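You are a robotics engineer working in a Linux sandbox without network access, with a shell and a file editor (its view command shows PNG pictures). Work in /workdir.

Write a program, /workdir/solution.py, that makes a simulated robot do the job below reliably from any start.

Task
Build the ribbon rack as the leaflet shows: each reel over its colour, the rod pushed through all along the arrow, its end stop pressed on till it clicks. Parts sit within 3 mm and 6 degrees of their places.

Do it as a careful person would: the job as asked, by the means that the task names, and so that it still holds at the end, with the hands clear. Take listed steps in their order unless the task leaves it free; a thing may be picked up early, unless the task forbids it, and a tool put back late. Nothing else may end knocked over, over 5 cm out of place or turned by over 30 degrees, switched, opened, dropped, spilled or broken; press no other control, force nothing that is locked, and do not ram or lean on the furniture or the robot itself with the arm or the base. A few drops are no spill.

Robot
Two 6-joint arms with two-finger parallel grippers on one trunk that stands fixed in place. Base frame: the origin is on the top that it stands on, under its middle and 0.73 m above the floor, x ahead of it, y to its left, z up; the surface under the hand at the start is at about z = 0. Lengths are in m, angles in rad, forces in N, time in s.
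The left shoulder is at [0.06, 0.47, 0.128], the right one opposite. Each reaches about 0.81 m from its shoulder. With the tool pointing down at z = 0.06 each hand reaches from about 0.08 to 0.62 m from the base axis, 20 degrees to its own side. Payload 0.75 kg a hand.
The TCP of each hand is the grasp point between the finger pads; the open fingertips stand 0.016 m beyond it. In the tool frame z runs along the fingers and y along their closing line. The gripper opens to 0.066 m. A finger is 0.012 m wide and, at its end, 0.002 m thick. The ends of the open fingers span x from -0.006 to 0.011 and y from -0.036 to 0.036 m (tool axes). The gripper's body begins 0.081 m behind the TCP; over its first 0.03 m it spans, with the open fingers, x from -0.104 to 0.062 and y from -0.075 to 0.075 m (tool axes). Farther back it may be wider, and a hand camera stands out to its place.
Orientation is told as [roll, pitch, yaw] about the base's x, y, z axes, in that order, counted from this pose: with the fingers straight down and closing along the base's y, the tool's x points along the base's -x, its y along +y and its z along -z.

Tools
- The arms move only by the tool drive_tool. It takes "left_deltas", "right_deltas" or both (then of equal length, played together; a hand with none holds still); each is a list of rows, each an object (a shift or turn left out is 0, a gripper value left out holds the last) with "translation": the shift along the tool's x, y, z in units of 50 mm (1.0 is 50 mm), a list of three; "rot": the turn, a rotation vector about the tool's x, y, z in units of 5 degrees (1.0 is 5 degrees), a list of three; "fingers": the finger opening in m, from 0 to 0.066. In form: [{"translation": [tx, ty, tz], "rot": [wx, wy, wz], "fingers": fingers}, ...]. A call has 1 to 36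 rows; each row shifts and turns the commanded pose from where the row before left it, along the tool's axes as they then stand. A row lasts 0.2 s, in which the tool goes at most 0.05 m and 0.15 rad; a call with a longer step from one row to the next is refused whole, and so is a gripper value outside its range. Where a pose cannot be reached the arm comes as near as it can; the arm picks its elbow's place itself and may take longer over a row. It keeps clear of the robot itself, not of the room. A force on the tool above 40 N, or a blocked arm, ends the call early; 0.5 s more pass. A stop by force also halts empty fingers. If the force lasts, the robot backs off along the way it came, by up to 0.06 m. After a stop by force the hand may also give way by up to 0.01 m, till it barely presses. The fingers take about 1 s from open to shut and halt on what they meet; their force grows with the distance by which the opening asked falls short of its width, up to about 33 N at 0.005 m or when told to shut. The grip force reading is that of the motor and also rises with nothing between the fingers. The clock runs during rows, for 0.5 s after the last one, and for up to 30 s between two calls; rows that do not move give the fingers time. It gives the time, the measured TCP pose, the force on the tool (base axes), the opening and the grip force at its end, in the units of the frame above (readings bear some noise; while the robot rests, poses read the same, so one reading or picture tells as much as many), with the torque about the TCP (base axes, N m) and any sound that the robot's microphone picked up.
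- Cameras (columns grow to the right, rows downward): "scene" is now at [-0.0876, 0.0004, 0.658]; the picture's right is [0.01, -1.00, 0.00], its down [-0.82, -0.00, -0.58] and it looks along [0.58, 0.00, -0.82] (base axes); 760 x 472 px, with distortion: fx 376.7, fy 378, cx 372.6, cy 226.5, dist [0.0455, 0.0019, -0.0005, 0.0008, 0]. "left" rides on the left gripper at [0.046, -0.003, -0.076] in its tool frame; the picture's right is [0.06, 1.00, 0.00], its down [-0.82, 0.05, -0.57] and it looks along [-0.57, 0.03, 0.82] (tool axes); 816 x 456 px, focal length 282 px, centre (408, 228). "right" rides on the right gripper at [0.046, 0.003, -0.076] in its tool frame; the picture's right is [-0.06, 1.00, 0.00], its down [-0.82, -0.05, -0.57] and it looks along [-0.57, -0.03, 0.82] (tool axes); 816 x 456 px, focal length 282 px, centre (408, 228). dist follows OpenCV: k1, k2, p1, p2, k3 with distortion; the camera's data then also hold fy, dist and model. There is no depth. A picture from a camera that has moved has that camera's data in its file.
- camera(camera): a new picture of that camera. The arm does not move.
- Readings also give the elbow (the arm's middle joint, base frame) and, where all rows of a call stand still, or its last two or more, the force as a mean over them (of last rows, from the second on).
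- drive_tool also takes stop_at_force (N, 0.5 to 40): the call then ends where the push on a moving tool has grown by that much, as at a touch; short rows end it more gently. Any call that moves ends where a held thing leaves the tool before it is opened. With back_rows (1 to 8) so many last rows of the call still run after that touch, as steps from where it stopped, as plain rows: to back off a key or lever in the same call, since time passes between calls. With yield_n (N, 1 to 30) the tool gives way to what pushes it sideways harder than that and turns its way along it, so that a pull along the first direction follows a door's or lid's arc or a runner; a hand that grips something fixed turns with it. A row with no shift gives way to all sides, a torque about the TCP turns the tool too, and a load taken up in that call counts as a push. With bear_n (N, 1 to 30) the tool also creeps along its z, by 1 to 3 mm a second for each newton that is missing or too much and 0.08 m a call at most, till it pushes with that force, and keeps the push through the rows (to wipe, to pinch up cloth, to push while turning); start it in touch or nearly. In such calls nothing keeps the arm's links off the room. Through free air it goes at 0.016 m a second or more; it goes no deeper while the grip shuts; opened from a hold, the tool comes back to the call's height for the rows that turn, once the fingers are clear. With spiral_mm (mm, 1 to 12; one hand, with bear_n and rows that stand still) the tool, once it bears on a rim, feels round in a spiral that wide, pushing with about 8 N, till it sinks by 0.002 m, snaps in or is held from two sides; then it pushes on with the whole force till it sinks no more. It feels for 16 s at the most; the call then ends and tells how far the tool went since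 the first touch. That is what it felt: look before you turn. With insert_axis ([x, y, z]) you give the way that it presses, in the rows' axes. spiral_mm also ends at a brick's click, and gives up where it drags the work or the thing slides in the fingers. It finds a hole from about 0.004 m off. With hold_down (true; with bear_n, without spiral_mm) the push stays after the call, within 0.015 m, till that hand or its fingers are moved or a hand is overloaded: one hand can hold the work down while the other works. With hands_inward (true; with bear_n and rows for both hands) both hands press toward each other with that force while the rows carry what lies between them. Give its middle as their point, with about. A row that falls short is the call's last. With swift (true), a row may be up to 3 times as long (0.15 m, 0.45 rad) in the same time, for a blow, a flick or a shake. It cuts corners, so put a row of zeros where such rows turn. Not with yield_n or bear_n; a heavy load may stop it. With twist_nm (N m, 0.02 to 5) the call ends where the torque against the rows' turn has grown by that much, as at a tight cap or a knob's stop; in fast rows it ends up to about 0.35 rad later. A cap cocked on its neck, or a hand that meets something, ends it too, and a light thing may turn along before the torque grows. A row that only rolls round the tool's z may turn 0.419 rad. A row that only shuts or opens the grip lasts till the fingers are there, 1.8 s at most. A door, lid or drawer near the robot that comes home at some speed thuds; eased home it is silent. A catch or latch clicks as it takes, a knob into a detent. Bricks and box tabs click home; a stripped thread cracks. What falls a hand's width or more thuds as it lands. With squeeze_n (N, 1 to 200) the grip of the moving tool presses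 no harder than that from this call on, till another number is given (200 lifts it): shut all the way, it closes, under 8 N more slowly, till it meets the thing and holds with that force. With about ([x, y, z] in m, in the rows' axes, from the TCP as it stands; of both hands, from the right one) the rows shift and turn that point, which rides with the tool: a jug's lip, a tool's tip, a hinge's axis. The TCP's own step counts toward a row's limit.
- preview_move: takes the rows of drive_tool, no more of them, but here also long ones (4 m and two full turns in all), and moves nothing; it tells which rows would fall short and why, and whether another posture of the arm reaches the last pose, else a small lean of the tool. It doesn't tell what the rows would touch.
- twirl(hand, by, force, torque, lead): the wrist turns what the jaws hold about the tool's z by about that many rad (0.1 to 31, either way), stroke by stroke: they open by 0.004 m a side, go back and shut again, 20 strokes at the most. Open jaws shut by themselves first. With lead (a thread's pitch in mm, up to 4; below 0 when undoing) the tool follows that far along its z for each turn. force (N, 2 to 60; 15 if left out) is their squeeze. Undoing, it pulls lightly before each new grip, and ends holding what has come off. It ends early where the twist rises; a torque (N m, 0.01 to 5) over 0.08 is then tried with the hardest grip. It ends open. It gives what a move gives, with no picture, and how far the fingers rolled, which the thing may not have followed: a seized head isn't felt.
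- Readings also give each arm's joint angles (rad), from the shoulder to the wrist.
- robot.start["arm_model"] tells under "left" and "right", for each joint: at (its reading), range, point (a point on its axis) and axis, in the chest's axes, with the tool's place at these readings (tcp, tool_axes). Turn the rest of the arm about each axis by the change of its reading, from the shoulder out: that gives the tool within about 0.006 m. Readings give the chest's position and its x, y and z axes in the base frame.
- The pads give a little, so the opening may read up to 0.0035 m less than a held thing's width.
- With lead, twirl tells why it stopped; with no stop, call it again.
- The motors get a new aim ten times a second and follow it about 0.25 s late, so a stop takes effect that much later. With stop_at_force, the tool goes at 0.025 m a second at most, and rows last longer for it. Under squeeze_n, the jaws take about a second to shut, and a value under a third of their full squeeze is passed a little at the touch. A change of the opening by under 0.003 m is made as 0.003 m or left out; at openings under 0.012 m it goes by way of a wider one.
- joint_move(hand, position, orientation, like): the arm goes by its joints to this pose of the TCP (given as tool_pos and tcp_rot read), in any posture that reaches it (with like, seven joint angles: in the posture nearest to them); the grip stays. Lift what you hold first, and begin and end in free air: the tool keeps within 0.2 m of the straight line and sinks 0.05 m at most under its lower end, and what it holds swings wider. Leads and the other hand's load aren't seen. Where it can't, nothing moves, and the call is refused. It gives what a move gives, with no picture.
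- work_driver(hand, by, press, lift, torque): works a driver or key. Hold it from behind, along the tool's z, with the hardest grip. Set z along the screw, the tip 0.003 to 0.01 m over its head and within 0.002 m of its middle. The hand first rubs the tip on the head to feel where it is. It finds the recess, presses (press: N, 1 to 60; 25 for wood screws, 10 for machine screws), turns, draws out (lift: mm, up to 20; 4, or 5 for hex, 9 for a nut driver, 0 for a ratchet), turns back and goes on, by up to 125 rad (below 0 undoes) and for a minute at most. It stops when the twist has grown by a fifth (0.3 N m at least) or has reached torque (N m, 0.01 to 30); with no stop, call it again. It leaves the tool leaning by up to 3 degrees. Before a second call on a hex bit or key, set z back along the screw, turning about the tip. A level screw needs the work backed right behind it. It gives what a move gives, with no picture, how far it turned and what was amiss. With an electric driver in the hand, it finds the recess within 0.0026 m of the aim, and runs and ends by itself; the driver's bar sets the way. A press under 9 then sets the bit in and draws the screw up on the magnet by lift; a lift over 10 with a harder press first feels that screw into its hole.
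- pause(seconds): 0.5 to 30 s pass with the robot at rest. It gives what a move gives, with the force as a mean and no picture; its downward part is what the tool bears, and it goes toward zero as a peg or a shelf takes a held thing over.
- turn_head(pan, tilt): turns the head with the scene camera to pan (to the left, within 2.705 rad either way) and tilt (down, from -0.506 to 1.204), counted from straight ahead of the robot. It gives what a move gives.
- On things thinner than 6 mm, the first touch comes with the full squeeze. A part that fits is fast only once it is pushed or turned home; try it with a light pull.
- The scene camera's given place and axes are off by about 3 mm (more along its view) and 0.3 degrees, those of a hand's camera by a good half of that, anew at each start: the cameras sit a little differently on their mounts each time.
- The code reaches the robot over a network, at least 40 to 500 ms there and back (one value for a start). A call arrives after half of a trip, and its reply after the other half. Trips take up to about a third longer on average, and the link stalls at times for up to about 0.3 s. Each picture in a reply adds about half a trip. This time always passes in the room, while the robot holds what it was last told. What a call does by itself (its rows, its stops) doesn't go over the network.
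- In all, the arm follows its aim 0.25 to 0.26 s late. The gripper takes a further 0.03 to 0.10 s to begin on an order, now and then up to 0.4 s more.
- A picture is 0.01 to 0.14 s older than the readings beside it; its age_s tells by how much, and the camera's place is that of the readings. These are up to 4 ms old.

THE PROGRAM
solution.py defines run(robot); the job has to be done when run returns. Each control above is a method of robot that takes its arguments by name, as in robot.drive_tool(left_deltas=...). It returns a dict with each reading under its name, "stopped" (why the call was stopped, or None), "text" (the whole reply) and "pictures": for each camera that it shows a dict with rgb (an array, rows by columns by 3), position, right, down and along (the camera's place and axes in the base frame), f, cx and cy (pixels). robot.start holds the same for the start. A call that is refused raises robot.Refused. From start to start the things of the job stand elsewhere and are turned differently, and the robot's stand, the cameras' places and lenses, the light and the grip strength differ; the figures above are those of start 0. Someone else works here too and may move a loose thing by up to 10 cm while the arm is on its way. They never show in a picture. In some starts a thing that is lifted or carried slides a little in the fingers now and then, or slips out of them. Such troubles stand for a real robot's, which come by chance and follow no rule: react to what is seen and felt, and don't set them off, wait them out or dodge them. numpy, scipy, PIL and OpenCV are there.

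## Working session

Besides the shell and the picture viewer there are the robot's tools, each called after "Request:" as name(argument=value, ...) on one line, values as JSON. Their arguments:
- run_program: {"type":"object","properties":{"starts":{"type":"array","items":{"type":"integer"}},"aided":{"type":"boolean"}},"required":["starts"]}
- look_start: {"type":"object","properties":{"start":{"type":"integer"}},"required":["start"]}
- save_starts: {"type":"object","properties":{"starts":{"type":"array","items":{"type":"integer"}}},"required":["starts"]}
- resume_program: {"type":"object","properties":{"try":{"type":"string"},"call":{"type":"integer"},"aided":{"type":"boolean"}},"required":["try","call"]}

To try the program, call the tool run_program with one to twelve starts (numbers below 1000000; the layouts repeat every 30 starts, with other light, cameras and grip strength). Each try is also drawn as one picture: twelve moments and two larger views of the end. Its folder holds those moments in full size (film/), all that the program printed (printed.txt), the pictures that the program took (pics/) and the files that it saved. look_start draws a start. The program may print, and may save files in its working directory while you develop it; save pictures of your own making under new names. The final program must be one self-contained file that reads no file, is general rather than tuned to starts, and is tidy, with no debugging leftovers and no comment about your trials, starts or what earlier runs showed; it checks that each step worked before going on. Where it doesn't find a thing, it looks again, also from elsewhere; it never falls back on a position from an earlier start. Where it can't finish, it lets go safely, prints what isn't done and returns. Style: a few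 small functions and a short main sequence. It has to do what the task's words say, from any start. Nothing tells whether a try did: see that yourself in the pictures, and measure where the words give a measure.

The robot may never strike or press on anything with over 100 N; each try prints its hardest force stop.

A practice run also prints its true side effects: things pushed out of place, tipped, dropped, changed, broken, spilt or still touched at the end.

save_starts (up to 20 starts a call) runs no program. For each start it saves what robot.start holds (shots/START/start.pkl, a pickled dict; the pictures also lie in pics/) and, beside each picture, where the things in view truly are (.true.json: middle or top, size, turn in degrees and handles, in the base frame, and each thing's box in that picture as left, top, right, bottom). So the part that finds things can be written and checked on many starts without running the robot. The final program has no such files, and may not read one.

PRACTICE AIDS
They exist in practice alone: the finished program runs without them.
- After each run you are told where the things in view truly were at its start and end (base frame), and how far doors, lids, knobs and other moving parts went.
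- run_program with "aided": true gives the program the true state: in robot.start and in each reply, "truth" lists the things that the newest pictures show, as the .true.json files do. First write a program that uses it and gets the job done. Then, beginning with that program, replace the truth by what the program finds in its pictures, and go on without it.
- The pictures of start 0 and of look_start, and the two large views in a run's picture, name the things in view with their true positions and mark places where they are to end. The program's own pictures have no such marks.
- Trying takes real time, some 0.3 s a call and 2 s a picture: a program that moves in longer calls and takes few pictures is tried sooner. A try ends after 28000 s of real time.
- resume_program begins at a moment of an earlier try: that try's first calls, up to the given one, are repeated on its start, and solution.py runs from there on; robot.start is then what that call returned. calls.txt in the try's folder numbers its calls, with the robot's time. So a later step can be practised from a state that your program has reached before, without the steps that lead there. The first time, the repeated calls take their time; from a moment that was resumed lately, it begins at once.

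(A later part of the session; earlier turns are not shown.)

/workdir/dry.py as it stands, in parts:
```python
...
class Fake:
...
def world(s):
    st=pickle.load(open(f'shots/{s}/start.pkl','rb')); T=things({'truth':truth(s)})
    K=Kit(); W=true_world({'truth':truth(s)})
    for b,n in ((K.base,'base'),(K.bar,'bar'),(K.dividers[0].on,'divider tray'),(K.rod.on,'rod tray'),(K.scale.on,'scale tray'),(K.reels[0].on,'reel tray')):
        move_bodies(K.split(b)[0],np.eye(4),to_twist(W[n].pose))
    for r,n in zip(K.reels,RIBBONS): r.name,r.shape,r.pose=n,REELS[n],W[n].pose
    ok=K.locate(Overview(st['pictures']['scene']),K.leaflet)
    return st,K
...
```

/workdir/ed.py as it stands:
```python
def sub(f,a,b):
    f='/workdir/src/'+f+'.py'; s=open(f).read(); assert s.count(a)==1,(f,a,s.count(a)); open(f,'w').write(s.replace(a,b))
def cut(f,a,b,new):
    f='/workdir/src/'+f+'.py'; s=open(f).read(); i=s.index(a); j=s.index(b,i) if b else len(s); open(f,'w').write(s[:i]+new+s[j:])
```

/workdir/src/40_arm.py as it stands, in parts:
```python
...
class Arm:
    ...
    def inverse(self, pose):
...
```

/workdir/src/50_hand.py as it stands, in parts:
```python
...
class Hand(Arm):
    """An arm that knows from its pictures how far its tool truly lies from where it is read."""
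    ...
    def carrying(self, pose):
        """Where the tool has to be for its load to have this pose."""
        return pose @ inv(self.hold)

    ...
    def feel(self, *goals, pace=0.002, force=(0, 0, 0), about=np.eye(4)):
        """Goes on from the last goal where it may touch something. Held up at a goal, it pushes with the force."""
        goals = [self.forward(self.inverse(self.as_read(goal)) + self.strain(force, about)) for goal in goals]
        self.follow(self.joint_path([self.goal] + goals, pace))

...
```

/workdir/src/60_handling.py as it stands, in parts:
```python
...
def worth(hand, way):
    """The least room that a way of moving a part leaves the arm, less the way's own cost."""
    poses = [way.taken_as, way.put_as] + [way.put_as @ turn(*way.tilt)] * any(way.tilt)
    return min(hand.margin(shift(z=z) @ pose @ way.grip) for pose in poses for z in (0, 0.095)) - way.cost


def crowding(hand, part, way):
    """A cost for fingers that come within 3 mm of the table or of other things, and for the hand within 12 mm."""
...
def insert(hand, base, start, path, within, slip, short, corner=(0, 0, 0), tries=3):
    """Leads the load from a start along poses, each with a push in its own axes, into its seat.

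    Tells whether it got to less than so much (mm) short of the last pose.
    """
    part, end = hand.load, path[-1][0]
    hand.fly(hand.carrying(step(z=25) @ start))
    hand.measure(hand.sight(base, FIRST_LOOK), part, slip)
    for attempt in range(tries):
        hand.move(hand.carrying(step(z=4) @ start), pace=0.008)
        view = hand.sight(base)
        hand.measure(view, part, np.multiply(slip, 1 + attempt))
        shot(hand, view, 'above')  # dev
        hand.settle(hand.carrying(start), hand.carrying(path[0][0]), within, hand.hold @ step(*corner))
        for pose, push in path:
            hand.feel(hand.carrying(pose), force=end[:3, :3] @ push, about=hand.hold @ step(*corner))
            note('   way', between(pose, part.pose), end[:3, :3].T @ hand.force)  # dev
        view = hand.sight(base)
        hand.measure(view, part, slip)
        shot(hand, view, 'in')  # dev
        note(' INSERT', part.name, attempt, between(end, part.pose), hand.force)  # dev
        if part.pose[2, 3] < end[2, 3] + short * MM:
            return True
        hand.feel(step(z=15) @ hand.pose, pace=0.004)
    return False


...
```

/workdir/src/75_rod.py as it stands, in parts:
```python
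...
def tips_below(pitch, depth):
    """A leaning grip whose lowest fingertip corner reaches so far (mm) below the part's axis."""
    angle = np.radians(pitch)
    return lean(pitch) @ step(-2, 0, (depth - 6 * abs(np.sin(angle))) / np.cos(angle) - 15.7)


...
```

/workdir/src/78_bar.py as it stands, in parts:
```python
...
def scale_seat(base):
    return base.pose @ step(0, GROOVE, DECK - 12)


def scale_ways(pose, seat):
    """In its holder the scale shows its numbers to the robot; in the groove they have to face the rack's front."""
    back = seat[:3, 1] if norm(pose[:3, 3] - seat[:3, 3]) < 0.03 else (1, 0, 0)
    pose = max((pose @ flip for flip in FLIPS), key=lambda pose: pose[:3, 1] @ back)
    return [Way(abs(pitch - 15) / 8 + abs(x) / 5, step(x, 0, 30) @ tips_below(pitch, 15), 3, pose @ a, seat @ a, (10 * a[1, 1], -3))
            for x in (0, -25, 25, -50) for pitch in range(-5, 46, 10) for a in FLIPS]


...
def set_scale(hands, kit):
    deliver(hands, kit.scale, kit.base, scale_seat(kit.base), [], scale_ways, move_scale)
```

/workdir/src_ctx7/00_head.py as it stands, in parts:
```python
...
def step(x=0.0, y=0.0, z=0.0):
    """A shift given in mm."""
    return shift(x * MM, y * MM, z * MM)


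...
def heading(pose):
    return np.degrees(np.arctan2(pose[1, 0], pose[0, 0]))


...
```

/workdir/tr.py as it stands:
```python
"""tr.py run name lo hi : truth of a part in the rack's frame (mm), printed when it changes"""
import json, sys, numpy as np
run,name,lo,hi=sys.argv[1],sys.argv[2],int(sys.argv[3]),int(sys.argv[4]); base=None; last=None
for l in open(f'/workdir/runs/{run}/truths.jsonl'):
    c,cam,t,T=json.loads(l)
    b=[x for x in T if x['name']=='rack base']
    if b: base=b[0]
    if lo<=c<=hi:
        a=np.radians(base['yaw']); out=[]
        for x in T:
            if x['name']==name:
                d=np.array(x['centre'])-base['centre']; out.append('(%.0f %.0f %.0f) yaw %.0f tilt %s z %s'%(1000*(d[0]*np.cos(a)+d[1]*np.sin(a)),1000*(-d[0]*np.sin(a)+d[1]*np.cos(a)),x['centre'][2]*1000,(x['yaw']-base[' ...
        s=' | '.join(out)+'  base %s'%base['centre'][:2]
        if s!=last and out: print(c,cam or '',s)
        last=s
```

```bash
cd /workdir && cat > t38.py <<'E'
from dry import *
for s in (14,12,10,24,25):
    st,K=world(s); R=Fake(st); hands=[Hand(R,side,K) for side in ('left','right')]; hands[0].mate,hands[1].mate=hands[::-1]
    pose,seat=K.scale.pose,scale_seat(K.base); pose=max((pose@f for f in FLIPS),key=lambda p:p[0,1])
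    print(s,pose[:3,3],heading(pose),heading(seat))
    for h in hands:
        out=[]
        for x in (0,-25,25,-50,50,-85,85):
            for pitch in range(-35,56,10):
                for a in FLIPS:
                    w=Way(0,step(x,0,30)@tips_below(pitch,15),3,pose@a,seat@a,(10*a[1,1],-3))
                    out.append((round(worth(h,w)-crowding(h,K.scale,w)+2.7,1),x,pitch,int(a[1,1]),h.inverse(w.taken_as@w.grip).round().tolist(),h.inverse(w.put_as@w.grip).round().tolist()))
        for x in (0,-25,25,-50,50,-85,85): print('  ',h.side,*max(o for o in out if o[1]==x))
E
python3 t38.py
```

```text
14 [ 0.106 -0.058  0.004] -107.99999999999997 105.00000000000001
   left -2.5 0 -15 1 [-87.0, 67.0, 27.0, 5.0, 100.0, 21.0] [-62.0, 53.0, 53.0, -4.0, 60.0, -166.0]
   left -0.5 -25 5 -1 [-87.0, 62.0, 35.0, 2.0, 87.0, -159.0] [-62.0, 55.0, 46.0, -1.0, 73.0, 13.0]
   left 0.3 25 -5 1 [-87.0, 63.0, 33.0, 2.0, 88.0, 21.0] [-62.0, 54.0, 48.0, -1.0, 72.0, -167.0]
   left 3.0 -50 -5 -1 [-86.0, 59.0, 41.0, -2.0, 76.0, -158.0] [-63.0, 58.0, 42.0, 1.0, 85.0, 12.0]
   left -0.8 50 5 1 [-86.0, 60.0, 39.0, -2.0, 77.0, 22.0] [-63.0, 57.0, 44.0, 1.0, 84.0, -168.0]
   left 7.7 -85 -15 -1 [-86.0, 60.0, 41.0, -6.0, 66.0, -156.0] [-63.0, 58.0, 42.0, 3.0, 94.0, 12.0]
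   left -3.4 85 35 -1 [-86.0, 61.0, 44.0, 13.0, 108.0, -158.0] [-63.0, 60.0, 44.0, -11.0, 42.0, 18.0]
   right -0.2 0 -25 1 [87.0, 20.0, 111.0, -15.0, 25.0, -153.0] [64.0, 59.0, 43.0, -16.0, 97.0, -40.0]
   right -0.5 -25 5 -1 [85.0, 25.0, 100.0, -1.0, 50.0, 14.0] [61.0, 50.0, 56.0, -4.0, 77.0, 137.0]
   right 2.0 25 -15 1 [86.0, 20.0, 109.0, -6.0, 37.0, -161.0] [64.0, 57.0, 45.0, -10.0, 90.0, -40.0]
   right 3.0 -50 -5 -1 [85.0, 26.0, 98.0, 1.0, 61.0, 12.0] [60.0, 48.0, 59.0, 4.0, 69.0, 134.0]
   right 4.1 50 5 1 [85.0, 26.0, 99.0, 1.0, 61.0, -168.0] [61.0, 49.0, 58.0, 4.0, 69.0, -46.0]
   right 11.1 -85 -15 -1 [85.0, 27.0, 98.0, 3.0, 70.0, 11.0] [60.0, 49.0, 60.0, 12.0, 61.0, 130.0]
   right 8.0 85 -15 -1 [81.0, 58.0, 45.0, 2.0, 93.0, 9.0] [43.0, 31.0, 91.0, 17.0, 52.0, 109.0]
12 [ 0.222 -0.102  0.004] -92.99999999999999 100.99999999999999
   left -20.9 0 5 -1 [-75.0, 80.0, 0.0, 2.0, 105.0, -161.0] [-53.0, 80.0, 0.0, -2.0, 96.0, 25.0]
   left -24.3 -25 -15 1 [-75.0, 81.0, 0.0, 5.0, 113.0, 19.0] [-53.0, 78.0, 4.0, -7.0, 85.0, -154.0]
   left -20.8 25 15 -1 [-75.0, 81.0, 0.0, 5.0, 113.0, -161.0] [-53.0, 80.0, 0.0, -7.0, 87.0, 26.0]
   left -23.9 -50 -5 -1 [-75.0, 80.0, 0.0, -2.0, 95.0, -162.0] [-53.0, 77.0, 5.0, 2.0, 103.0, 27.0]
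   left -22.8 50 25 -1 [-75.0, 82.0, 0.0, 9.0, 122.0, -159.0] [-53.0, 73.0, 16.0, -12.0, 69.0, 29.0]
   left -19.6 -85 -35 1 [-75.0, 84.0, 0.0, 13.0, 129.0, 23.0] [-53.0, 74.0, 18.0, -18.0, 57.0, -148.0]
   left -18.4 85 35 -1 [-75.0, 83.0, 0.0, 13.0, 130.0, -157.0] [-53.0, 76.0, 14.0, -17.0, 60.0, 31.0]
   right 11.8 0 -35 -1 [71.0, 51.0, 63.0, -9.0, 100.0, -15.0] [40.0, 49.0, 65.0, 38.0, 54.0, 99.0]
   right 9.8 -25 15 1 [69.0, 41.0, 74.0, -5.0, 79.0, 164.0] [44.0, 51.0, 55.0, 14.0, 66.0, -62.0]
   right 14.3 25 -25 -1 [71.0, 49.0, 63.0, -7.0, 92.0, -15.0] [40.0, 48.0, 63.0, 26.0, 59.0, 107.0]
   right 9.2 -50 15 1 [70.0, 46.0, 66.0, -4.0, 82.0, 164.0] [41.0, 49.0, 60.0, 14.0, 64.0, -65.0]
   right 12.7 50 -25 -1 [71.0, 54.0, 54.0, -7.0, 96.0, -15.0] [38.0, 46.0, 67.0, 26.0, 58.0, 104.0]
   right 9.8 -85 5 1 [70.0, 45.0, 66.0, -1.0, 74.0, 164.0] [41.0, 48.0, 60.0, 5.0, 70.0, -61.0]
   right 11.9 85 -15 -1 [72.0, 53.0, 52.0, -4.0, 89.0, -15.0] [37.0, 45.0, 67.0, 15.0, 62.0, 110.0]
10 [ 0.157 -0.046  0.004] -89.0 -113.0
   left 16.3 0 5 1 [-79.0, 48.0, 62.0, -1.0, 66.0, 10.0] [-60.0, 45.0, 66.0, -4.0, 67.0, 54.0]
   left 15.5 -25 25 1 [-77.0, 33.0, 90.0, -10.0, 32.0, 19.0] [-51.0, 37.0, 82.0, -28.0, 52.0, 78.0]
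   left 18.6 25 15 1 [-79.0, 46.0, 65.0, -3.0, 54.0, 12.0] [-59.0, 44.0, 68.0, -14.0, 60.0, 60.0]
   left 15.3 -50 5 1 [-78.0, 39.0, 77.0, -1.0, 59.0, 12.0] [-55.0, 40.0, 75.0, -5.0, 63.0, 60.0]
   left 18.7 50 25 1 [-79.0, 46.0, 69.0, -7.0, 41.0, 14.0] [-58.0, 44.0, 70.0, -25.0, 53.0, 68.0]
   left 18.0 -85 25 1 [-75.0, 24.0, 104.0, -13.0, 27.0, 24.0] [-43.0, 33.0, 89.0, -30.0, 53.0, 87.0]
   left 18.7 85 35 1 [-79.0, 48.0, 68.0, -12.0, 30.0, 19.0] [-59.0, 46.0, 70.0, -39.0, 48.0, 77.0]
   right 18.7 0 15 -1 [75.0, 27.0, 97.0, 6.0, 41.0, -20.0] [64.0, 46.0, 65.0, 1.0, 54.0, -4.0]
   right 18.7 -25 15 -1 [74.0, 24.0, 103.0, 7.0, 39.0, -21.0] [64.0, 41.0, 73.0, 1.0, 51.0, -4.0]
   right 16.9 25 25 -1 [75.0, 27.0, 100.0, 14.0, 29.0, -27.0] [64.0, 45.0, 68.0, 2.0, 42.0, -5.0]
   right 18.7 -50 15 -1 [73.0, 20.0, 109.0, 8.0, 37.0, -23.0] [63.0, 37.0, 80.0, 1.0, 48.0, -4.0]
   right 14.8 50 25 -1 [76.0, 31.0, 94.0, 12.0, 31.0, -24.0] [64.0, 50.0, 60.0, 2.0, 45.0, -4.0]
   right 18.7 -85 15 -1 [71.0, 15.0, 116.0, 9.0, 36.0, -26.0] [63.0, 31.0, 90.0, 1.0, 44.0, -5.0]
   right 11.5 85 25 -1 [77.0, 36.0, 85.0, 10.0, 35.0, -21.0] [64.0, 58.0, 45.0, 2.0, 52.0, -4.0]
24 [0.125 0.031 0.004] -62.999999999999986 -94.0
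   left 0.4 0 -25 -1 [-86.0, 25.0, 104.0, 20.0, 29.0, 142.0] [-66.0, 38.0, 81.0, -18.0, 40.0, -140.0]
   left 1.8 -25 -5 -1 [-81.0, 37.0, 81.0, 2.0, 58.0, 161.0] [-71.0, 53.0, 51.0, -2.0, 71.0, -156.0]
   left 2.5 25 5 1 [-81.0, 37.0, 80.0, 2.0, 58.0, -19.0] [-71.0, 54.0, 49.0, -2.0, 72.0, 24.0]
   left 8.8 -50 55 1 [-97.0, 21.0, 130.0, 125.0, 34.0, -152.0] [-56.0, 31.0, 110.0, -106.0, 31.0, 133.0]
   left 6.0 50 15 1 [-82.0, 36.0, 83.0, 6.0, 47.0, -22.0] [-70.0, 52.0, 54.0, -7.0, 61.0, 26.0]
   left 12.8 -85 -25 -1 [-82.0, 37.0, 84.0, 13.0, 36.0, 152.0] [-70.0, 53.0, 55.0, -13.0, 50.0, -150.0]
   left 14.0 85 25 1 [-82.0, 38.0, 83.0, 13.0, 36.0, -27.0] [-71.0, 53.0, 54.0, -13.0, 51.0, 30.0]
   right 6.7 0 -35 1 [73.0, 35.0, 92.0, 45.0, 34.0, 103.0] [62.0, 27.0, 104.0, 40.0, 21.0, 122.0]
   right 10.2 -25 25 -1 [74.0, 34.0, 90.0, 26.0, 41.0, -60.0] [63.0, 26.0, 101.0, 19.0, 31.0, -37.0]
   right 9.4 25 -25 1 [74.0, 33.0, 90.0, 26.0, 40.0, 119.0] [63.0, 25.0, 102.0, 19.0, 31.0, 142.0]
   right 14.8 -50 15 -1 [75.0, 33.0, 87.0, 13.0, 49.0, -50.0] [63.0, 26.0, 99.0, 8.0, 42.0, -28.0]
   right 11.1 50 -25 1 [71.0, 31.0, 95.0, 28.0, 40.0, 115.0] [61.0, 22.0, 107.0, 21.0, 30.0, 139.0]
   right 18.7 -85 15 -1 [72.0, 29.0, 94.0, 15.0, 47.0, -54.0] [61.0, 21.0, 106.0, 10.0, 40.0, -31.0]
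   right 14.4 85 -25 1 [68.0, 27.0, 101.0, 30.0, 39.0, 109.0] [58.0, 17.0, 114.0, 24.0, 28.0, 133.0]
25 [ 0.231 -0.007  0.004] -64.00000000000001 -105.00000000000001
   left 18.7 0 25 1 [-72.0, 34.0, 89.0, 6.0, 32.0, -12.0] [-54.0, 49.0, 62.0, -23.0, 55.0, 62.0]
   left 18.7 -25 25 1 [-72.0, 30.0, 95.0, 7.0, 30.0, -13.0] [-52.0, 46.0, 67.0, -25.0, 54.0, 65.0]
   left 18.7 25 25 1 [-71.0, 38.0, 82.0, 5.0, 35.0, -11.0] [-56.0, 52.0, 56.0, -22.0, 57.0, 58.0]
   left 18.7 -50 15 1 [-72.0, 30.0, 92.0, 3.0, 42.0, -10.0] [-53.0, 46.0, 65.0, -14.0, 61.0, 58.0]
   left 15.3 50 25 1 [-71.0, 42.0, 75.0, 5.0, 38.0, -10.0] [-58.0, 56.0, 49.0, -21.0, 59.0, 55.0]
   left 18.7 -85 15 1 [-73.0, 25.0, 101.0, 3.0, 39.0, -11.0] [-49.0, 42.0, 72.0, -14.0, 59.0, 62.0]
   left 16.6 85 35 1 [-71.0, 45.0, 74.0, 9.0, 27.0, -13.0] [-59.0, 58.0, 48.0, -32.0, 52.0, 61.0]
   right 18.7 0 15 -1 [65.0, 39.0, 78.0, 14.0, 54.0, -58.0] [56.0, 41.0, 73.0, 6.0, 52.0, -22.0]
   right 18.7 -25 15 -1 [63.0, 37.0, 82.0, 15.0, 53.0, -61.0] [55.0, 37.0, 80.0, 7.0, 49.0, -23.0]
   right 18.7 25 25 -1 [64.0, 39.0, 80.0, 27.0, 48.0, -67.0] [56.0, 41.0, 76.0, 12.0, 40.0, -27.0]
   right 18.7 -50 15 -1 [60.0, 34.0, 86.0, 16.0, 52.0, -65.0] [54.0, 33.0, 86.0, 7.0, 47.0, -25.0]
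   right 18.7 50 25 -1 [67.0, 42.0, 75.0, 25.0, 49.0, -64.0] [57.0, 45.0, 68.0, 11.0, 43.0, -25.0]
   right 18.7 -85 15 -1 [56.0, 31.0, 91.0, 17.0, 51.0, -70.0] [52.0, 28.0, 95.0, 8.0, 44.0, -28.0]
   right 18.7 85 25 -1 [70.0, 46.0, 68.0, 23.0, 50.0, -59.0] [58.0, 52.0, 56.0, 9.0, 48.0, -22.0]
```

```bash
cd /workdir && awk '/SAVED scale after/,0' runs/048_start74/log.txt | grep -v "^left_\|^right_\|settle\|find " | cut -c1-150 | head -120; python3 tr.py 048_start74 'brass inch scale' 440 606 | cut -c1-70 | awk 'NR%3==0' | head -50
```

```text
SAVED scale after call 376 time 817.60
PLAN scale [('right', -1, 0)]
 WAY right -1.65 1.25 3.00 3 [81.0, 49.0, 60.0, 1.0, 76.0, -171.0] [48.0, 34.0, 85.0, 5.0, 59.0, -59.0]
  sight right scale holder 0.87 217 [-9.9 5.8 2.5 0.4 -2.0 -1.2]
TROUBLE scale the right arm cannot reach [0.135 0.011 0.068]
SAVED scale trouble4 after call 383 time 832.50
  [d047_scene call 393]
PLAN scale [('right', -1, 0)]
 WAY right -0.77 5.42 2.74 3 [84.0, 27.0, 97.0, 1.0, 61.0, 12.0] [60.0, 50.0, 57.0, 4.0, 70.0, 135.0]
  sight right scale holder 0.69 373 [-2.8 0.3 0.7 0.3 1.0 0.7]
  sight right scale holder 0.70 345 [0.4 0.1 -0.2 -0.1 -0.1 0.2]
  measure right scale 0.85 195 [-0.0 0.1 0.0 0.1 0.0 0.0]
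  [d048_pick call 401]
  at part [0.1 0.1 -0.1 -0.2 0.2 -0.0]
  hold 2.40 [0.5 0.0 0.9 0.0 -0.3 0.0]
  sight right base 0.72 649 [0.3 -0.7 -1.5 -0.6 1.3 -1.9]
  measure right scale 0.67 106 [0.0 0.0 -0.1 -0.1 -0.6 0.0]
  sight right base 0.74 647 [-0.4 -0.2 1.4 0.2 0.5 0.4]
  measure right scale 0.55 105 [0.0 0.0 -0.1 -0.1 -0.5 -0.1]
  [d049_above call 411]
   way [0.5 1.0 0.4 0.1 -0.2 0.2] [-0.683  0.992  4.5  ]
   way [4.7 10.6 1.9 1.1 0.5 -0.7] [-5.109  3.933  1.   ]
   way [1.1 1.1 -0.1 -0.3 -0.0 -0.2] [-8.341 11.73  -0.9  ]
   way [1.1 1.3 1.3 -0.3 -0.2 -0.3] [-9.385 12.09  -3.3  ]
   way [0.4 1.4 1.5 0.2 0.0 -0.2] [-1.724  0.527  3.9  ]
  sight right base 0.59 681 [-0.3 0.3 1.9 -0.1 -0.3 0.3]
  measure right scale 0.17 57 [-0.1 -0.0 0.1 0.0 0.2 0.0]
  [d050_in call 420]
 INSERT scale 0 [0.5 0.8 2.9 0.1 0.5 0.2] [0.1 1.8 3.9]
  sight right base 0.51 750 [0.2 -0.3 -1.0 -0.4 -0.3 -0.5]
  measure right scale 0.66 122 [-0.1 0.0 -0.3 0.0 0.0 -0.0]
 SEATED scale True [-0.1 0.0 -0.3 0.0 0.0 -0.0]
  [d051_seated call 424]
SAVED scale b after call 424 time 938.20
PLAN scale [('left', 16, 0)]
 WAY left 14.75 1.25 3.00 3 [-60.0, 42.0, 70.0, -2.0, 63.0, 17.0] [-60.0, 42.0, 70.0, -2.0, 63.0, 17.0]
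  sight left base 0.69 638 [-7.8 -0.5 -1.6 -0.7 1.9 -0.4]
  sight left base 0.59 665 [-0.0 0.5 -1.1 -0.3 0.2 0.1]
  measure left scale 0.89 97 [0.0 0.2 -0.0 -0.0 0.0 0.1]
  [d052_pick call 434]
  at part [0.3 1.5 1.2 0.3 0.0 0.1]
  hold 2.40 [0.6 0.0 0.9 0.0 -0.1 0.0]
  sight left base 0.68 560 [1.6 -0.3 2.3 0.5 -0.9 -0.5]
  measure left scale 0.84 33 [-1.0 0.1 0.0 -0.3 0.8 -0.2]
  sight left base 0.69 510 [0.2 -0.1 0.2 0.0 -0.1 0.2]
  measure left scale 0.87 33 [-0.1 0.0 0.1 -0.1 -0.3 -0.1]
  [d053_above call 444]
   way [0.3 -0.4 1.0 -0.1 0.2 0.1] [0.191 0.777 6.9  ]
   way [1.6 -0.3 1.0 0.3 0.1 -0.3] [-9.    -5.614  1.9  ]
   way [1.1 -0.0 2.8 0.1 -0.1 -0.3] [16.82   3.074 -2.8  ]
   way [1.6 2.5 8.7 0.2 -0.3 -0.2] [-12.143  -2.061   5.6  ]
   way [4.2 2.7 14.0 0.4 -1.0 -0.0] [-12.797  -2.209  13.   ]
  sight left base 0.61 562 [-0.7 1.1 -1.1 -0.2 0.7 0.2]
  measure left scale 0.93 35 [-0.4 0.0 0.0 -0.2 0.5 -0.0]
  [d054_in call 452]
 INSERT scale 0 [3.3 2.1 13.1 0.1 -1.2 0.1] [-5.2 11.9 13. ]
  sight left base 0.69 513 [0.9 -1.2 0.9 0.1 -0.6 -0.1]
  measure left scale 0.89 33 [0.1 -0.1 0.1 0.2 0.2 -0.2]
  [d055_above call 455]
   way [0.9 -1.5 0.2 -0.2 -0.0 -0.1] [2.011 0.639 6.6  ]
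   way [1.1 8.0 3.0 0.4 -0.3 0.4] [-6.269 -3.299  0.4  ]
   way [-0.8 7.4 4.8 0.3 -0.2 0.3] [12.374  5.094  0.5  ]
   way [1.4 5.7 8.0 0.1 -0.4 0.4] [-11.753  -2.569   4.4  ]
   way [4.8 5.8 13.4 0.4 -1.1 0.4] [-10.274  -2.417  10.6  ]
  sight left base 0.60 584 [-0.9 1.2 -0.8 -0.1 0.6 0.1]
  measure left scale 0.73 35 [-0.1 0.0 0.1 -0.1 0.1 -0.1]
  [d056_in call 463]
 INSERT scale 1 [4.0 4.7 13.3 0.2 -1.5 0.6] [-4.8  9.4 10.6]
  sight left base 0.67 540 [0.8 -0.7 1.5 0.2 -0.7 -0.1]
  measure left scale 0.86 34 [0.1 -0.1 0.5 0.1 1.1 -0.3]
  [d057_above call 466]
   way [0.8 -0.6 1.4 0.1 -0.2 -0.1] [-5.038 -1.645  4.5  ]
   way [0.7 10.4 4.7 0.5 -0.6 0.5] [-9.058 -3.334 -0.6  ]
   way [-0.8 7.4 6.0 0.3 -0.2 0.3] [13.076  5.436  0.3  ]
   way [1.9 5.1 9.0 -0.0 -0.6 0.3] [-11.487  -2.325   5.6  ]
   way [5.1 5.4 14.6 0.3 -1.2 0.5] [-11.274  -1.039  11.1  ]
  sight left base 0.69 533 [-0.7 0.7 -1.1 -0.2 0.6 0.2]
  measure left scale 0.90 35 [-0.2 -0.0 0.1 -0.2 0.0 -0.1]
  [d058_in call 473]
 INSERT scale 2 [4.7 4.5 14.2 -0.1 -1.8 0.6] [-3.7 10.7 11.1]
TROUBLE scale b the scale does not go into the groove
SAVED scale b trouble4 after call 474 time 1037.90
  [d059_scene call 482]
  sight left base 0.69 582 [0.5 -0.8 0.8 -0.3 -0.5 -0.1]
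  measure left scale 0.91 37 [-0.7 -0.1 -0.4 0.1 1.3 0.1]
  sight left base 0.72 523 [0.2 0.1 0.2 0.3 -0.1 0.1]
  measure left scale 0.88 37 [0.2 -0.0 0.1 0.1 0.7 0.0]
  [d060_above call 486]
   way [0.5 -1.6 -0.6 -0.1 0.3 -0.3] [0.579 1.093 7.9  ]
   way [1.9 -0.9 1.1 0.1 -0.2 -0.8] [-3.964 -4.378  3.7  ]
   way [-0.4 5.6 5.0 0.3 -0.4 0.3] [11.748  5.032  1.1  ]
   way [0.0 6.3 7.7 0.2 -0.3 0.4] [-12.173  -0.91    8.2  ]
   way [4.1 5.9 13.6 0.5 -1.2 0.3] [-12.218  -1.929  14.1  ]
  sight left base 0.72 534 [-0.7 1.1 -0.6 -0.0 0.6 0.1]
  measure left scale 0.86 35 [0.5 0.1 0.2 0.1 -0.8 -0.0]
  [d061_in call 494]
 INSERT scale 0 [4.7 5.5 15.2 0.5 -2.6 0.5] [-4.8 11.4 14.1]
  sight left base 0.71 527 [0.6 -1.1 1.1 0.1 -0.6 0.0]
  measure left scale 0.86 35 [0.1 -0.1 0.4 -0.1 0.7 -0.0]
  [d062_above call 497]
   way [-0.1 -0.4 0.6 -0.1 0.1 -0.1] [0.31  1.674 5.8  ]
   way [0.9 9.6 3.7 0.3 -0.3 0.6] [-6.806 -2.955  1.1  ]
   way [-1.0 6.9 5.0 0.3 -0.1 0.2] [13.448  4.406 -0.2  ]
   way [0.7 6.6 9.1 0.2 -0.6 0.4] [-10.062  -1.122   8.7  ]
   way [5.2 5.9 14.4 0.5 -1.4 0.3] [-5.144  0.858 12.   ]
  sight left base 0.71 523 [-0.8 0.8 -0.6 -0.1 0.7 0.1]
  measure left scale 0.85 35 [0.0 0.1 0.1 0.1 -0.1 -0.0]
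  [d063_in call 505]
 INSERT scale 1 [4.8 5.3 14.7 0.5 -2.1 0.5] [-0.4  5.2 12. ]
  sight left base 0.70 529 [0.4 -0.5 0.4 -0.1 -0.5 0.1]
  measure left scale 0.87 35 [-0.2 0.1 1.1 -0.6 0.9 0.1]
  [d064_above call 508]
   way [0.6 -2.0 1.2 -0.2 0.0 -0.2] [-1.601  0.189  5.8  ]
   way [0.6 9.5 4.4 0.4 -0.3 0.6] [-10.149  -4.396  -0.9  ]
   way [-5.0 13.0 -0.4 0.5 0.6 0.7] [13.028  6.879 -2.6  ]
   way [-3.7 13.5 -0.1 0.2 0.4 0.5] [-11.158   0.282  -0.8  ]
   way [0.6 13.8 4.0 0.3 -0.5 0.8] [-5.535  1.778  1.4  ]
  sight left base 0.61 469 [-0.0 1.1 -1.3 -0.1 0.4 0.0]
  measure left scale 1.00 19 [-0.2 0.0 -0.1 0.1 0.3 -0.0]
  [d065_in call 516]
442 left (-0 -51 75) yaw 1 tilt 10 z [0.055, 0.096]  base [0.275, -0.0
446  (-1 -51 51) yaw 2 tilt 11 z [0.028, 0.074]  base [0.275, -0.06]
449  (2 -50 38) yaw 1 tilt 4 z [0.02, 0.057]  base [0.275, -0.06]
453  (-4 -52 53) yaw 1 tilt 1 z [0.038, 0.068]  base [0.275, -0.059]
456  (-1 -50 46) yaw 1 tilt 10 z [0.027, 0.065]  base [0.275, -0.059]
459  (-4 -61 40) yaw 2 tilt 10 z [0.022, 0.058]  base [0.275, -0.059]
462  (-4 -55 37) yaw 2 tilt 1 z [0.022, 0.052]  base [0.275, -0.059]
466 left (-3 -53 54) yaw 1 tilt 10 z [0.036, 0.072]  base [0.275, -0.0
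469  (-4 -65 40) yaw 2 tilt 10 z [0.022, 0.059]  base [0.275, -0.059]
472  (-4 -55 37) yaw 2 tilt 0 z [0.022, 0.052]  base [0.275, -0.059]
476  (-7 -55 57) yaw 2 tilt 0 z [0.042, 0.072]  base [0.275, -0.059]
479  (-7 -55 59) yaw 2 tilt 0 z [0.043, 0.074]  base [0.275, -0.059]
483  (-2 -50 63) yaw 1 tilt 11 z [0.038, 0.088]  base [0.275, -0.059]
486 left (-4 -52 43) yaw 1 tilt 10 z [0.022, 0.065]  base [0.275, -0.0
489  (-5 -49 37) yaw 1 tilt 10 z [0.022, 0.052]  base [0.275, -0.059]
492  (-0 -56 37) yaw 2 tilt 0 z [0.022, 0.052]  base [0.275, -0.059]
496  (-3 -53 51) yaw 1 tilt 10 z [0.035, 0.068]  base [0.275, -0.059]
499  (-4 -52 49) yaw 2 tilt 10 z [0.03, 0.069]  base [0.275, -0.059]
502  (3 -58 38) yaw 2 tilt 4 z [0.022, 0.054]  base [0.275, -0.059]
506  (-4 -55 54) yaw 2 tilt 0 z [0.038, 0.069]  base [0.275, -0.06]
510  (-5 -51 50) yaw 2 tilt 10 z [0.03, 0.071]  base [0.275, -0.06]
513  (7 -65 34) yaw 2 tilt 3 z [0.016, 0.051]  base [0.275, -0.06]
516 left (-0 -64 25) yaw 2 tilt 2 z [0.007, 0.042]  base [0.275, -0.06
540  (0 -66 13) yaw 0 tilt 33 z [0.0, 0.026]  base [0.275, -0.06]
```

```bash
cd /workdir && for s in 66 81; do awk '/SAVED scale after/,0' runs/048_start$s/log.txt | grep "way\|INSERT\|SEATED\|TROUBLE\|SAVED" | cut -c1-150 ; done
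```

```text
SAVED scale after call 442 time 841.40
   way [0.3 1.3 1.6 0.1 -0.3 0.3] [3.25  1.413 8.9  ]
   way [2.3 -0.4 2.7 -0.2 -0.2 0.5] [5.273 6.2   1.9  ]
   way [1.2 -0.5 1.8 -0.2 0.0 -0.1] [-5.558 -6.337 -0.7  ]
   way [-0.5 -0.4 1.7 -0.2 -0.1 -0.1] [-10.235  -9.238   1.   ]
   way [-0.1 -0.3 1.8 -0.2 -0.1 0.1] [-7.121 -4.315  5.7  ]
 INSERT scale 0 [1.7 1.4 0.3 0.4 -0.9 0.4] [-3.4  7.6  5.7]
 SEATED scale True [-0.4 -0.6 4.0 3.0 1.5 0.1]
TROUBLE scale the scale does not sit right
SAVED scale trouble4 after call 475 time 893.80
   way [2.2 1.1 7.0 0.4 -0.4 -0.1] [-4.427 -4.168 13.6  ]
   way [2.4 3.0 8.2 0.6 -0.8 -0.1] [6.518 6.842 7.6  ]
   way [7.7 0.8 11.8 0.8 -1.2 -0.4] [-2.964 -4.594  9.   ]
   way [5.9 1.1 15.8 0.7 -1.6 -0.3] [-6.728 -6.767 14.   ]
   way [6.6 2.7 20.4 0.9 -1.9 -0.1] [-1.44  -0.579 23.6  ]
 INSERT scale 0 [6.9 3.5 19.1 1.0 -2.0 -0.1] [-0.4  1.5 23.6]
   way [1.8 2.8 6.0 0.4 -0.5 0.1] [-1.791 -1.831 14.7  ]
   way [2.0 4.3 6.7 0.2 -0.6 0.2] [6.866 7.287 5.2  ]
   way [7.1 1.9 10.3 0.7 -1.1 -0.6] [-2.458 -5.439  6.5  ]
   way [5.1 2.5 14.6 0.8 -1.4 -0.2] [-6.416 -6.023 11.4  ]
   way [6.6 3.9 19.5 0.9 -1.9 -0.2] [-2.745 -1.444 20.4  ]
 INSERT scale 1 [7.8 4.8 19.5 1.2 -3.0 -0.3] [-1.1  2.9 20.4]
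   way [0.4 1.2 4.7 0.0 -0.1 -0.0] [-4.969 -3.026  9.4  ]
   way [1.9 3.0 5.7 0.1 -0.4 0.3] [4.095 5.236 2.8  ]
   way [1.2 -0.9 0.7 -0.3 -0.0 0.2] [-6.617 -6.854  0.3  ]
   way [0.5 -0.7 2.0 -0.2 -0.2 0.2] [-10.142  -7.688  -0.3  ]
   way [2.3 -0.3 5.4 -0.2 -0.2 0.2] [-4.252 -3.945 10.5  ]
 INSERT scale 2 [3.5 0.6 5.4 -0.0 -0.9 0.5] [-3.4  4.7 10.5]
 SEATED scale True [0.0 0.0 0.6 -0.2 -0.5 0.1]
SAVED scale b after call 537 time 1005.30
   way [1.4 0.4 2.4 0.1 -0.4 0.1] [-2.798 -2.659  5.3  ]
   way [1.5 -0.6 2.0 0.1 -0.3 0.0] [ 8.321  8.574 -0.1  ]
   way [-0.3 -0.9 -0.8 -0.3 0.2 -0.2] [-6.704 -6.965 -0.5  ]
   way [-1.7 -0.5 -0.1 -0.3 0.4 0.2] [-12.591  -9.902   0.2  ]
   way [-1.8 0.2 0.3 -0.2 0.4 0.1] [-4.832 -2.505  5.8  ]
 INSERT scale 0 [-0.9 0.4 0.7 0.3 -1.3 0.0] [-1.9  5.1  5.8]
 SEATED scale True [0.2 -0.1 2.1 0.6 0.4 0.0]
SAVED scale c after call 568 time 1047.50
   way [0.0 0.1 0.8 -0.0 0.1 0.2] [ 1.14  -0.263  9.   ]
   way [2.6 -1.7 2.0 -0.1 -0.1 -0.1] [8.343 7.569 2.1  ]
   way [0.1 -1.6 -1.6 -0.5 0.3 -0.2] [-7.302 -7.844 -1.5  ]
   way [0.1 -1.3 0.7 -0.1 -0.1 -0.2] [-10.16  -10.007  -0.5  ]
   way [0.3 -1.2 2.1 -0.2 0.1 -0.1] [-5.693 -4.525  6.4  ]
 INSERT scale 0 [1.3 -0.5 2.2 -0.3 -0.7 -0.1] [-3.8  6.2  6.4]
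 SEATED scale True [0.2 -0.1 0.4 0.1 0.1 0.0]
SAVED scale after call 404 time 861.60
   way [-1.6 0.7 -0.3 -0.0 0.3 0.1] [1.999 1.003 5.8  ]
   way [1.2 -2.1 0.7 -0.2 0.1 -0.3] [7.691 6.61  2.6  ]
   way [3.5 -4.6 3.2 -0.2 0.1 -0.6] [-7.791 -6.51   1.6  ]
   way [2.7 -3.9 7.0 0.4 -0.3 -0.7] [-9.59  -7.613  6.8  ]
   way [3.8 -0.8 3.0 0.1 -0.2 -0.1] [-0.1  0.1  3. ]
 INSERT scale 0 [4.5 -0.1 3.0 0.1 -1.1 -0.2] [0.1 0.1 3. ]
 SEATED scale True [0.6 0.0 1.0 -0.3 -0.1 0.2]
SAVED scale b after call 438 time 923.60
   way [0.9 -0.7 0.9 0.2 -0.0 -0.3] [-2.3   -0.103  5.7  ]
   way [3.4 -2.9 1.9 0.1 -0.2 -0.3] [5.293 5.107 2.4  ]
   way [-1.9 -1.6 -2.8 -0.1 0.9 -0.0] [-9.592 -6.313 -1.9  ]
   way [-1.3 -1.6 -1.4 -0.2 0.4 0.0] [-10.39   -7.414  -1.5  ]
   way [-1.9 -1.6 -1.0 -0.5 0.7 0.1] [-9.191 -6.512  4.5  ]
 INSERT scale 0 [-1.5 -0.4 -1.3 -0.4 0.1 -0.0] [-6.5  9.2  4.5]
 SEATED scale True [0.3 -0.1 -0.0 0.5 0.1 0.0]
SAVED scale c after call 472 time 977.80
   way [-0.4 -1.0 1.5 0.1 0.1 -0.3] [-6.097 -2.208  5.9  ]
   way [0.4 -0.9 1.7 0.0 0.1 0.2] [6.193 5.608 2.1  ]
   way [-0.1 -1.9 -1.1 -0.1 0.2 -0.2] [-7.793 -5.01  -0.9  ]
   way [-1.0 -1.6 -0.2 -0.2 0.1 -0.2] [-9.992 -6.113  0.2  ]
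   way [-0.2 -1.6 0.5 -0.1 0.3 -0.1] [-9.794 -4.913  1.1  ]
 INSERT scale 0 [-0.3 -1.1 0.2 -0.1 -0.2 -0.4] [-4.9  9.8  1.1]
 SEATED scale True [0.3 -0.1 -0.2 0.6 0.3 -0.1]
```

```bash
cd /workdir && cat > e.py <<'E'
from ed import *
sub('60_handling', "hand.feel(hand.carrying(pose), force=", "hand.feel(hand.carrying(pose), pace=0.001, force=")
sub('78_bar', "abs(pitch - 15) / 8 + abs(x) / 5, step", "abs(pitch - 15) / 12 + abs(x) / 9, step")
sub('78_bar', "(10 * a[1, 1], -3))\n            for x in (0, -25, 25, -50) for pitch in range(-5, 46, 10)", "(14 * a[1, 1], -3))\n            for x in (0, -25, 25, -50, 50, -85) for pitch in range(-25, 46, 10)")
E
python3 e.py; LAST=1 V=1 python3 dry.py 14 12 24 | grep -v PLAN | cut -c1-200; python3 dry.py 6 | cut -c1-200; cat > solution.py <<'E'
import sys; sys.path.insert(0,'/workdir')
import dev
from dev import *
_steps=dev.steps
def again(hands,kit):
    kit.scale.loose=True; set_scale(hands,kit)
def some(kit):
    s=_steps(kit); return s[:3]+s[-2:]+[('scale b',again)]
dev.steps=some
E
```

```text
14 leaf 0.42 -0.12 -91 wall -0.64 0.55 rows 437 | scale:room=3(r q[85, 26, 99, 1, 61, -168] z35),self=1() | fly 0 4s
 WAY right 16.0 0.0 3.0 14 [2.0, 22.0, 113.0, 32.0, 53.0, -118.0] [50.0, 33.0, 89.0, 28.0, 47.0, -72.0]
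 WAY right -5.0 6.4 2.7 3 [85.0, 26.0, 99.0, 1.0, 61.0, -168.0] [61.0, 49.0, 58.0, 4.0, 69.0, -46.0]
12 leaf 0.51 -0.10 -92 wall -0.66 0.55 rows 499 | scale:room=5(r q[40, 60, 25, 31, 93, -56] z142) | fly 0 4s
 WAY right 16.0 0.0 3.0 14 [1.0, 23.0, 110.0, 31.0, 54.0, -119.0] [43.0, 47.0, 65.0, 25.0, 57.0, -70.0]
 WAY right 5.4 0.8 6.0 3 [70.0, 44.0, 72.0, -7.0, 88.0, 165.0] [43.0, 51.0, 58.0, 25.0, 60.0, -68.0]
24 leaf 0.39 0.04 -92 wall -0.66 0.65 rows 385 |  | fly 1 4s
 WAY right 16.0 0.0 3.0 14 [28.0, 8.0, 132.0, -41.0, 31.0, 87.0] [61.0, 29.0, 95.0, 18.0, 34.0, -38.0]
  FLY right 10 8.7 16.0
 WAY right 6.6 9.4 2.7 3 [72.0, 29.0, 94.0, 15.0, 47.0, -54.0] [61.0, 21.0, 106.0, 10.0, 40.0, -31.0]
6 leaf 0.45 -0.02 -87 wall -0.65 0.55 rows 4557 |  | fly 1 39s
```

Request:
run_program(starts=[66,64,74,69], aided=true)

```text
start 66: the program ran to its end; ended at 1023 s after 501 calls; force stops 0; side effects: none; picture: runs/049_start66/film.png
truly, at the start (base frame, m): rack base middle [0.344, -0.059, 0.021], turned -97.0 degrees; divider middle [0.212, 0.34, 0.037], turned -120.0 degrees; divider middle [0.19, 0.302, 0.037], turned -120.0 degrees; divider middle [0.168, 0.264, 0.037], turned -120.0 degrees; divider middle [0.146, 0.226, 0.037], turned -120.0 degrees; divider middle [0.124, 0.188, 0.037], turned -120.0 degrees; divider middle [0.102, 0.15, 0.037], turned -120.0 degrees; red ribbon reel middle [0.342, 0.229, 0.034], turned -4.0 degrees; yellow ribbon reel middle [0.353, 0.394, 0.034], turned -4.0 degrees; green ribbon reel middle [0.338, 0.174, 0.034], turned -4.0 degrees; blue ribbon reel middle [0.346, 0.284, 0.034], turned -4.0 degrees; purple ribbon reel middle [0.349, 0.339, 0.034], turned -4.0 degrees; reel rod middle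 [0.216, -0.407, 0.025], turned 2.0 degrees; guide bar middle [0.522, -0.377, 0.005], turned -160.0 degrees; brass inch scale middle [0.199, -0.089, 0.019], turned -114.0 degrees; black end stop middle [0.267, -0.403, 0.016], turned -178.0 degrees
truly, at the end (base frame, m): rack base middle [0.343, -0.06, 0.021], turned -97.0 degrees; divider middle [0.211, 0.341, 0.037], turned -120.0 degrees; divider middle [0.189, 0.303, 0.037], turned -120.0 degrees; divider middle [0.167, 0.265, 0.037], turned -120.0 degrees; divider middle [0.359, -0.082, 0.041], turned 83.0 degrees; divider middle [0.354, -0.122, 0.041], turned -96.0 degrees; divider middle [0.346, -0.161, 0.046], turned 83.0 degrees; red ribbon reel middle [0.342, 0.229, 0.034], turned -4.0 degrees; yellow ribbon reel middle [0.353, 0.394, 0.034], turned -4.0 degrees; green ribbon reel middle [0.338, 0.174, 0.034], turned -4.0 degrees; blue ribbon reel middle [0.346, 0.284, 0.034], turned -4.0 degrees; purple ribbon reel middle [0.349, 0.339, 0.034], turned -4.0 degrees; reel rod middle [0.216, -0.407, 0.025], turned 2.0 degrees; guide bar middle [0.316, -0.057, 0.031], turned -97.0 degrees; brass inch scale middle [0.296, -0.054, 0.025], turned -97.0 degrees; black end stop middle [0.267, -0.403, 0.016], turned -178.0 degrees
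divider 3: the divider does not go in
guide bar: the guide bar does not go onto the pegs

start 64: the program ran to its end; ended at 1391 s after 604 calls; force stops 0; side effects: none; picture: runs/049_start64/film.png
truly, at the start (base frame, m): rack base middle [0.398, -0.056, 0.021], turned -75.0 degrees; divider middle [0.241, 0.324, 0.037], turned -113.0 degrees; divider middle [0.224, 0.284, 0.037], turned -113.0 degrees; divider middle [0.206, 0.244, 0.037], turned -113.0 degrees; divider middle [0.189, 0.203, 0.037], turned -113.0 degrees; divider middle [0.171, 0.163, 0.037], turned -113.0 degrees; divider middle [0.154, 0.122, 0.037], turned -113.0 degrees; red ribbon reel middle [0.438, 0.229, 0.034], turned 1.0 degrees; yellow ribbon reel middle [0.435, 0.394, 0.034], turned 1.0 degrees; green ribbon reel middle [0.438, 0.174, 0.034], turned 1.0 degrees; blue ribbon reel middle [0.437, 0.284, 0.034], turned 1.0 degrees; purple ribbon reel middle [0.436, 0.339, 0.034], turned 1.0 degrees; reel rod middle [0.231, -0.362, 0.025], turned -15.0 degrees; guide bar middle [0.505, -0.412, 0.005], turned -98.0 degrees; brass inch scale middle [0.223, -0.114, 0.019], turned -66.0 degrees; black end stop middle [0.28, -0.373, 0.016], turned 165.0 degrees
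truly, at the end (base frame, m): rack base middle [0.399, -0.055, 0.021], turned -75.0 degrees; divider middle [0.242, 0.327, 0.037], turned -113.0 degrees; divider middle [0.224, 0.287, 0.037], turned -113.0 degrees; divider middle [0.207, 0.247, 0.037], turned -113.0 degrees; divider middle [0.422, -0.07, 0.041], turned -75.0 degrees; divider middle [0.432, -0.109, 0.041], turned -75.0 degrees; divider middle [0.442, -0.147, 0.041], turned -75.0 degrees; red ribbon reel middle [0.438, 0.229, 0.034], turned 1.0 degrees; yellow ribbon reel middle [0.435, 0.394, 0.034], turned 1.0 degrees; green ribbon reel middle [0.438, 0.174, 0.034], turned 1.0 degrees; blue ribbon reel middle [0.437, 0.284, 0.034], turned 1.0 degrees; purple ribbon reel middle [0.436, 0.339, 0.034], turned 1.0 degrees; reel rod middle [0.231, -0.362, 0.025], turned -15.0 degrees; guide bar middle [0.372, -0.062, 0.031], turned 105.0 degrees; brass inch scale middle [0.353, -0.067, 0.025], turned -75.0 degrees; black end stop middle [0.28, -0.373, 0.016], turned 165.0 degrees
divider 1: the divider does not go in
divider 3: the divider does not go in
scale: the scale does not go into the groove
scale b: the scale does not go into the groove

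start 74: the program ran to its end; ended at 905 s after 387 calls; force stops 0; side effects: none; picture: runs/049_start74/film.png
truly, at the start (base frame, m): rack base middle [0.277, -0.065, 0.021], turned 105.0 degrees; divider middle [0.092, 0.309, 0.037], turned -93.0 degrees; divider middle [0.089, 0.265, 0.037], turned -93.0 degrees; divider middle [0.087, 0.221, 0.037], turned -93.0 degrees; divider middle [0.085, 0.177, 0.037], turned -93.0 degrees; divider middle [0.082, 0.133, 0.037], turned -93.0 degrees; divider middle [0.08, 0.089, 0.037], turned -93.0 degrees; red ribbon reel middle [0.324, 0.235, 0.034], turned -9.0 degrees; yellow ribbon reel middle [0.349, 0.398, 0.034], turned -9.0 degrees; green ribbon reel middle [0.316, 0.181, 0.034], turned -9.0 degrees; blue ribbon reel middle [0.332, 0.29, 0.034], turned -9.0 degrees; purple ribbon reel middle [0.341, 0.344, 0.034], turned -9.0 degrees; reel rod middle [0.187, -0.406, 0.025], turned 8.0 degrees; guide bar middle [0.371, -0.366, 0.005], turned -80.0 degrees; brass inch scale middle [0.106, -0.058, 0.019], turned -108.0 degrees; black end stop middle [0.238, -0.397, 0.016], turned -172.0 degrees
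truly, at the end (base frame, m): rack base middle [0.276, -0.065, 0.021], turned 105.0 degrees; divider middle [0.092, 0.307, 0.037], turned -93.0 degrees; divider middle [0.089, 0.263, 0.037], turned -93.0 degrees; divider middle [0.087, 0.219, 0.037], turned -93.0 degrees; divider middle [0.264, -0.089, 0.041], turned 105.0 degrees; divider middle [0.274, -0.127, 0.041], turned 105.0 degrees; divider middle [0.285, -0.166, 0.041], turned 105.0 degrees; red ribbon reel middle [0.324, 0.235, 0.034], turned -9.0 degrees; yellow ribbon reel middle [0.349, 0.398, 0.034], turned -9.0 degrees; green ribbon reel middle [0.316, 0.181, 0.034], turned -9.0 degrees; blue ribbon reel middle [0.332, 0.29, 0.034], turned -9.0 degrees; purple ribbon reel middle [0.341, 0.344, 0.034], turned -9.0 degrees; reel rod middle [0.187, -0.406, 0.025], turned 8.0 degrees; guide bar middle [0.303, -0.058, 0.031], turned -75.0 degrees; brass inch scale middle [0.323, -0.055, 0.031], turned 105.0 degrees; black end stop middle [0.238, -0.397, 0.016], turned -172.0 degrees

start 69: the program ran to its end; ended at 1098 s after 425 calls; force stops 0; side effects: none; picture: runs/049_start69/film.png
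truly, at the start (base frame, m): rack base middle [0.389, -0.055, 0.021], turned -102.0 degrees; divider middle [0.277, 0.397, 0.037], turned -91.0 degrees; divider middle [0.276, 0.353, 0.037], turned -91.0 degrees; divider middle [0.276, 0.309, 0.037], turned -91.0 degrees; divider middle [0.275, 0.265, 0.037], turned -91.0 degrees; divider middle [0.274, 0.221, 0.037], turned -91.0 degrees; divider middle [0.273, 0.177, 0.037], turned -91.0 degrees; red ribbon reel middle [0.431, 0.228, 0.034], turned -8.0 degrees; yellow ribbon reel middle [0.455, 0.391, 0.034], turned -8.0 degrees; green ribbon reel middle [0.424, 0.174, 0.034], turned -8.0 degrees; blue ribbon reel middle [0.439, 0.282, 0.034], turned -8.0 degrees; purple ribbon reel middle [0.447, 0.337, 0.034], turned -8.0 degrees; reel rod middle [0.207, -0.383, 0.025], turned 0.0 degrees; guide bar middle [0.483, -0.43, 0.005], turned -98.0 degrees; brass inch scale middle [0.24, -0.108, 0.019], turned -75.0 degrees; black end stop middle [0.258, -0.381, 0.016], turned -180.0 degrees
truly, at the end (base frame, m): rack base middle [0.389, -0.057, 0.021], turned -102.0 degrees; divider middle [0.277, 0.396, 0.037], turned -91.0 degrees; divider middle [0.276, 0.352, 0.037], turned -91.0 degrees; divider middle [0.275, 0.308, 0.037], turned -91.0 degrees; divider middle [0.403, -0.08, 0.041], turned -102.0 degrees; divider middle [0.394, -0.119, 0.041], turned 78.0 degrees; divider middle [0.385, -0.158, 0.041], turned 78.0 degrees; red ribbon reel middle [0.431, 0.228, 0.034], turned -8.0 degrees; yellow ribbon reel middle [0.455, 0.391, 0.034], turned -8.0 degrees; green ribbon reel middle [0.424, 0.174, 0.034], turned -8.0 degrees; blue ribbon reel middle [0.439, 0.282, 0.034], turned -8.0 degrees; purple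 ribbon reel middle [0.447, 0.337, 0.034], turned -8.0 degrees; reel rod middle [0.207, -0.383, 0.025], turned 0.0 degrees; guide bar middle [0.362, -0.051, 0.031], turned -102.0 degrees; brass inch scale middle [0.342, -0.047, 0.025], turned -102.0 degrees; black end stop middle [0.258, -0.381, 0.016], turned -180.0 degrees
divider 2: the divider does not go in
guide bar: the guide bar does not go onto the pegs
```

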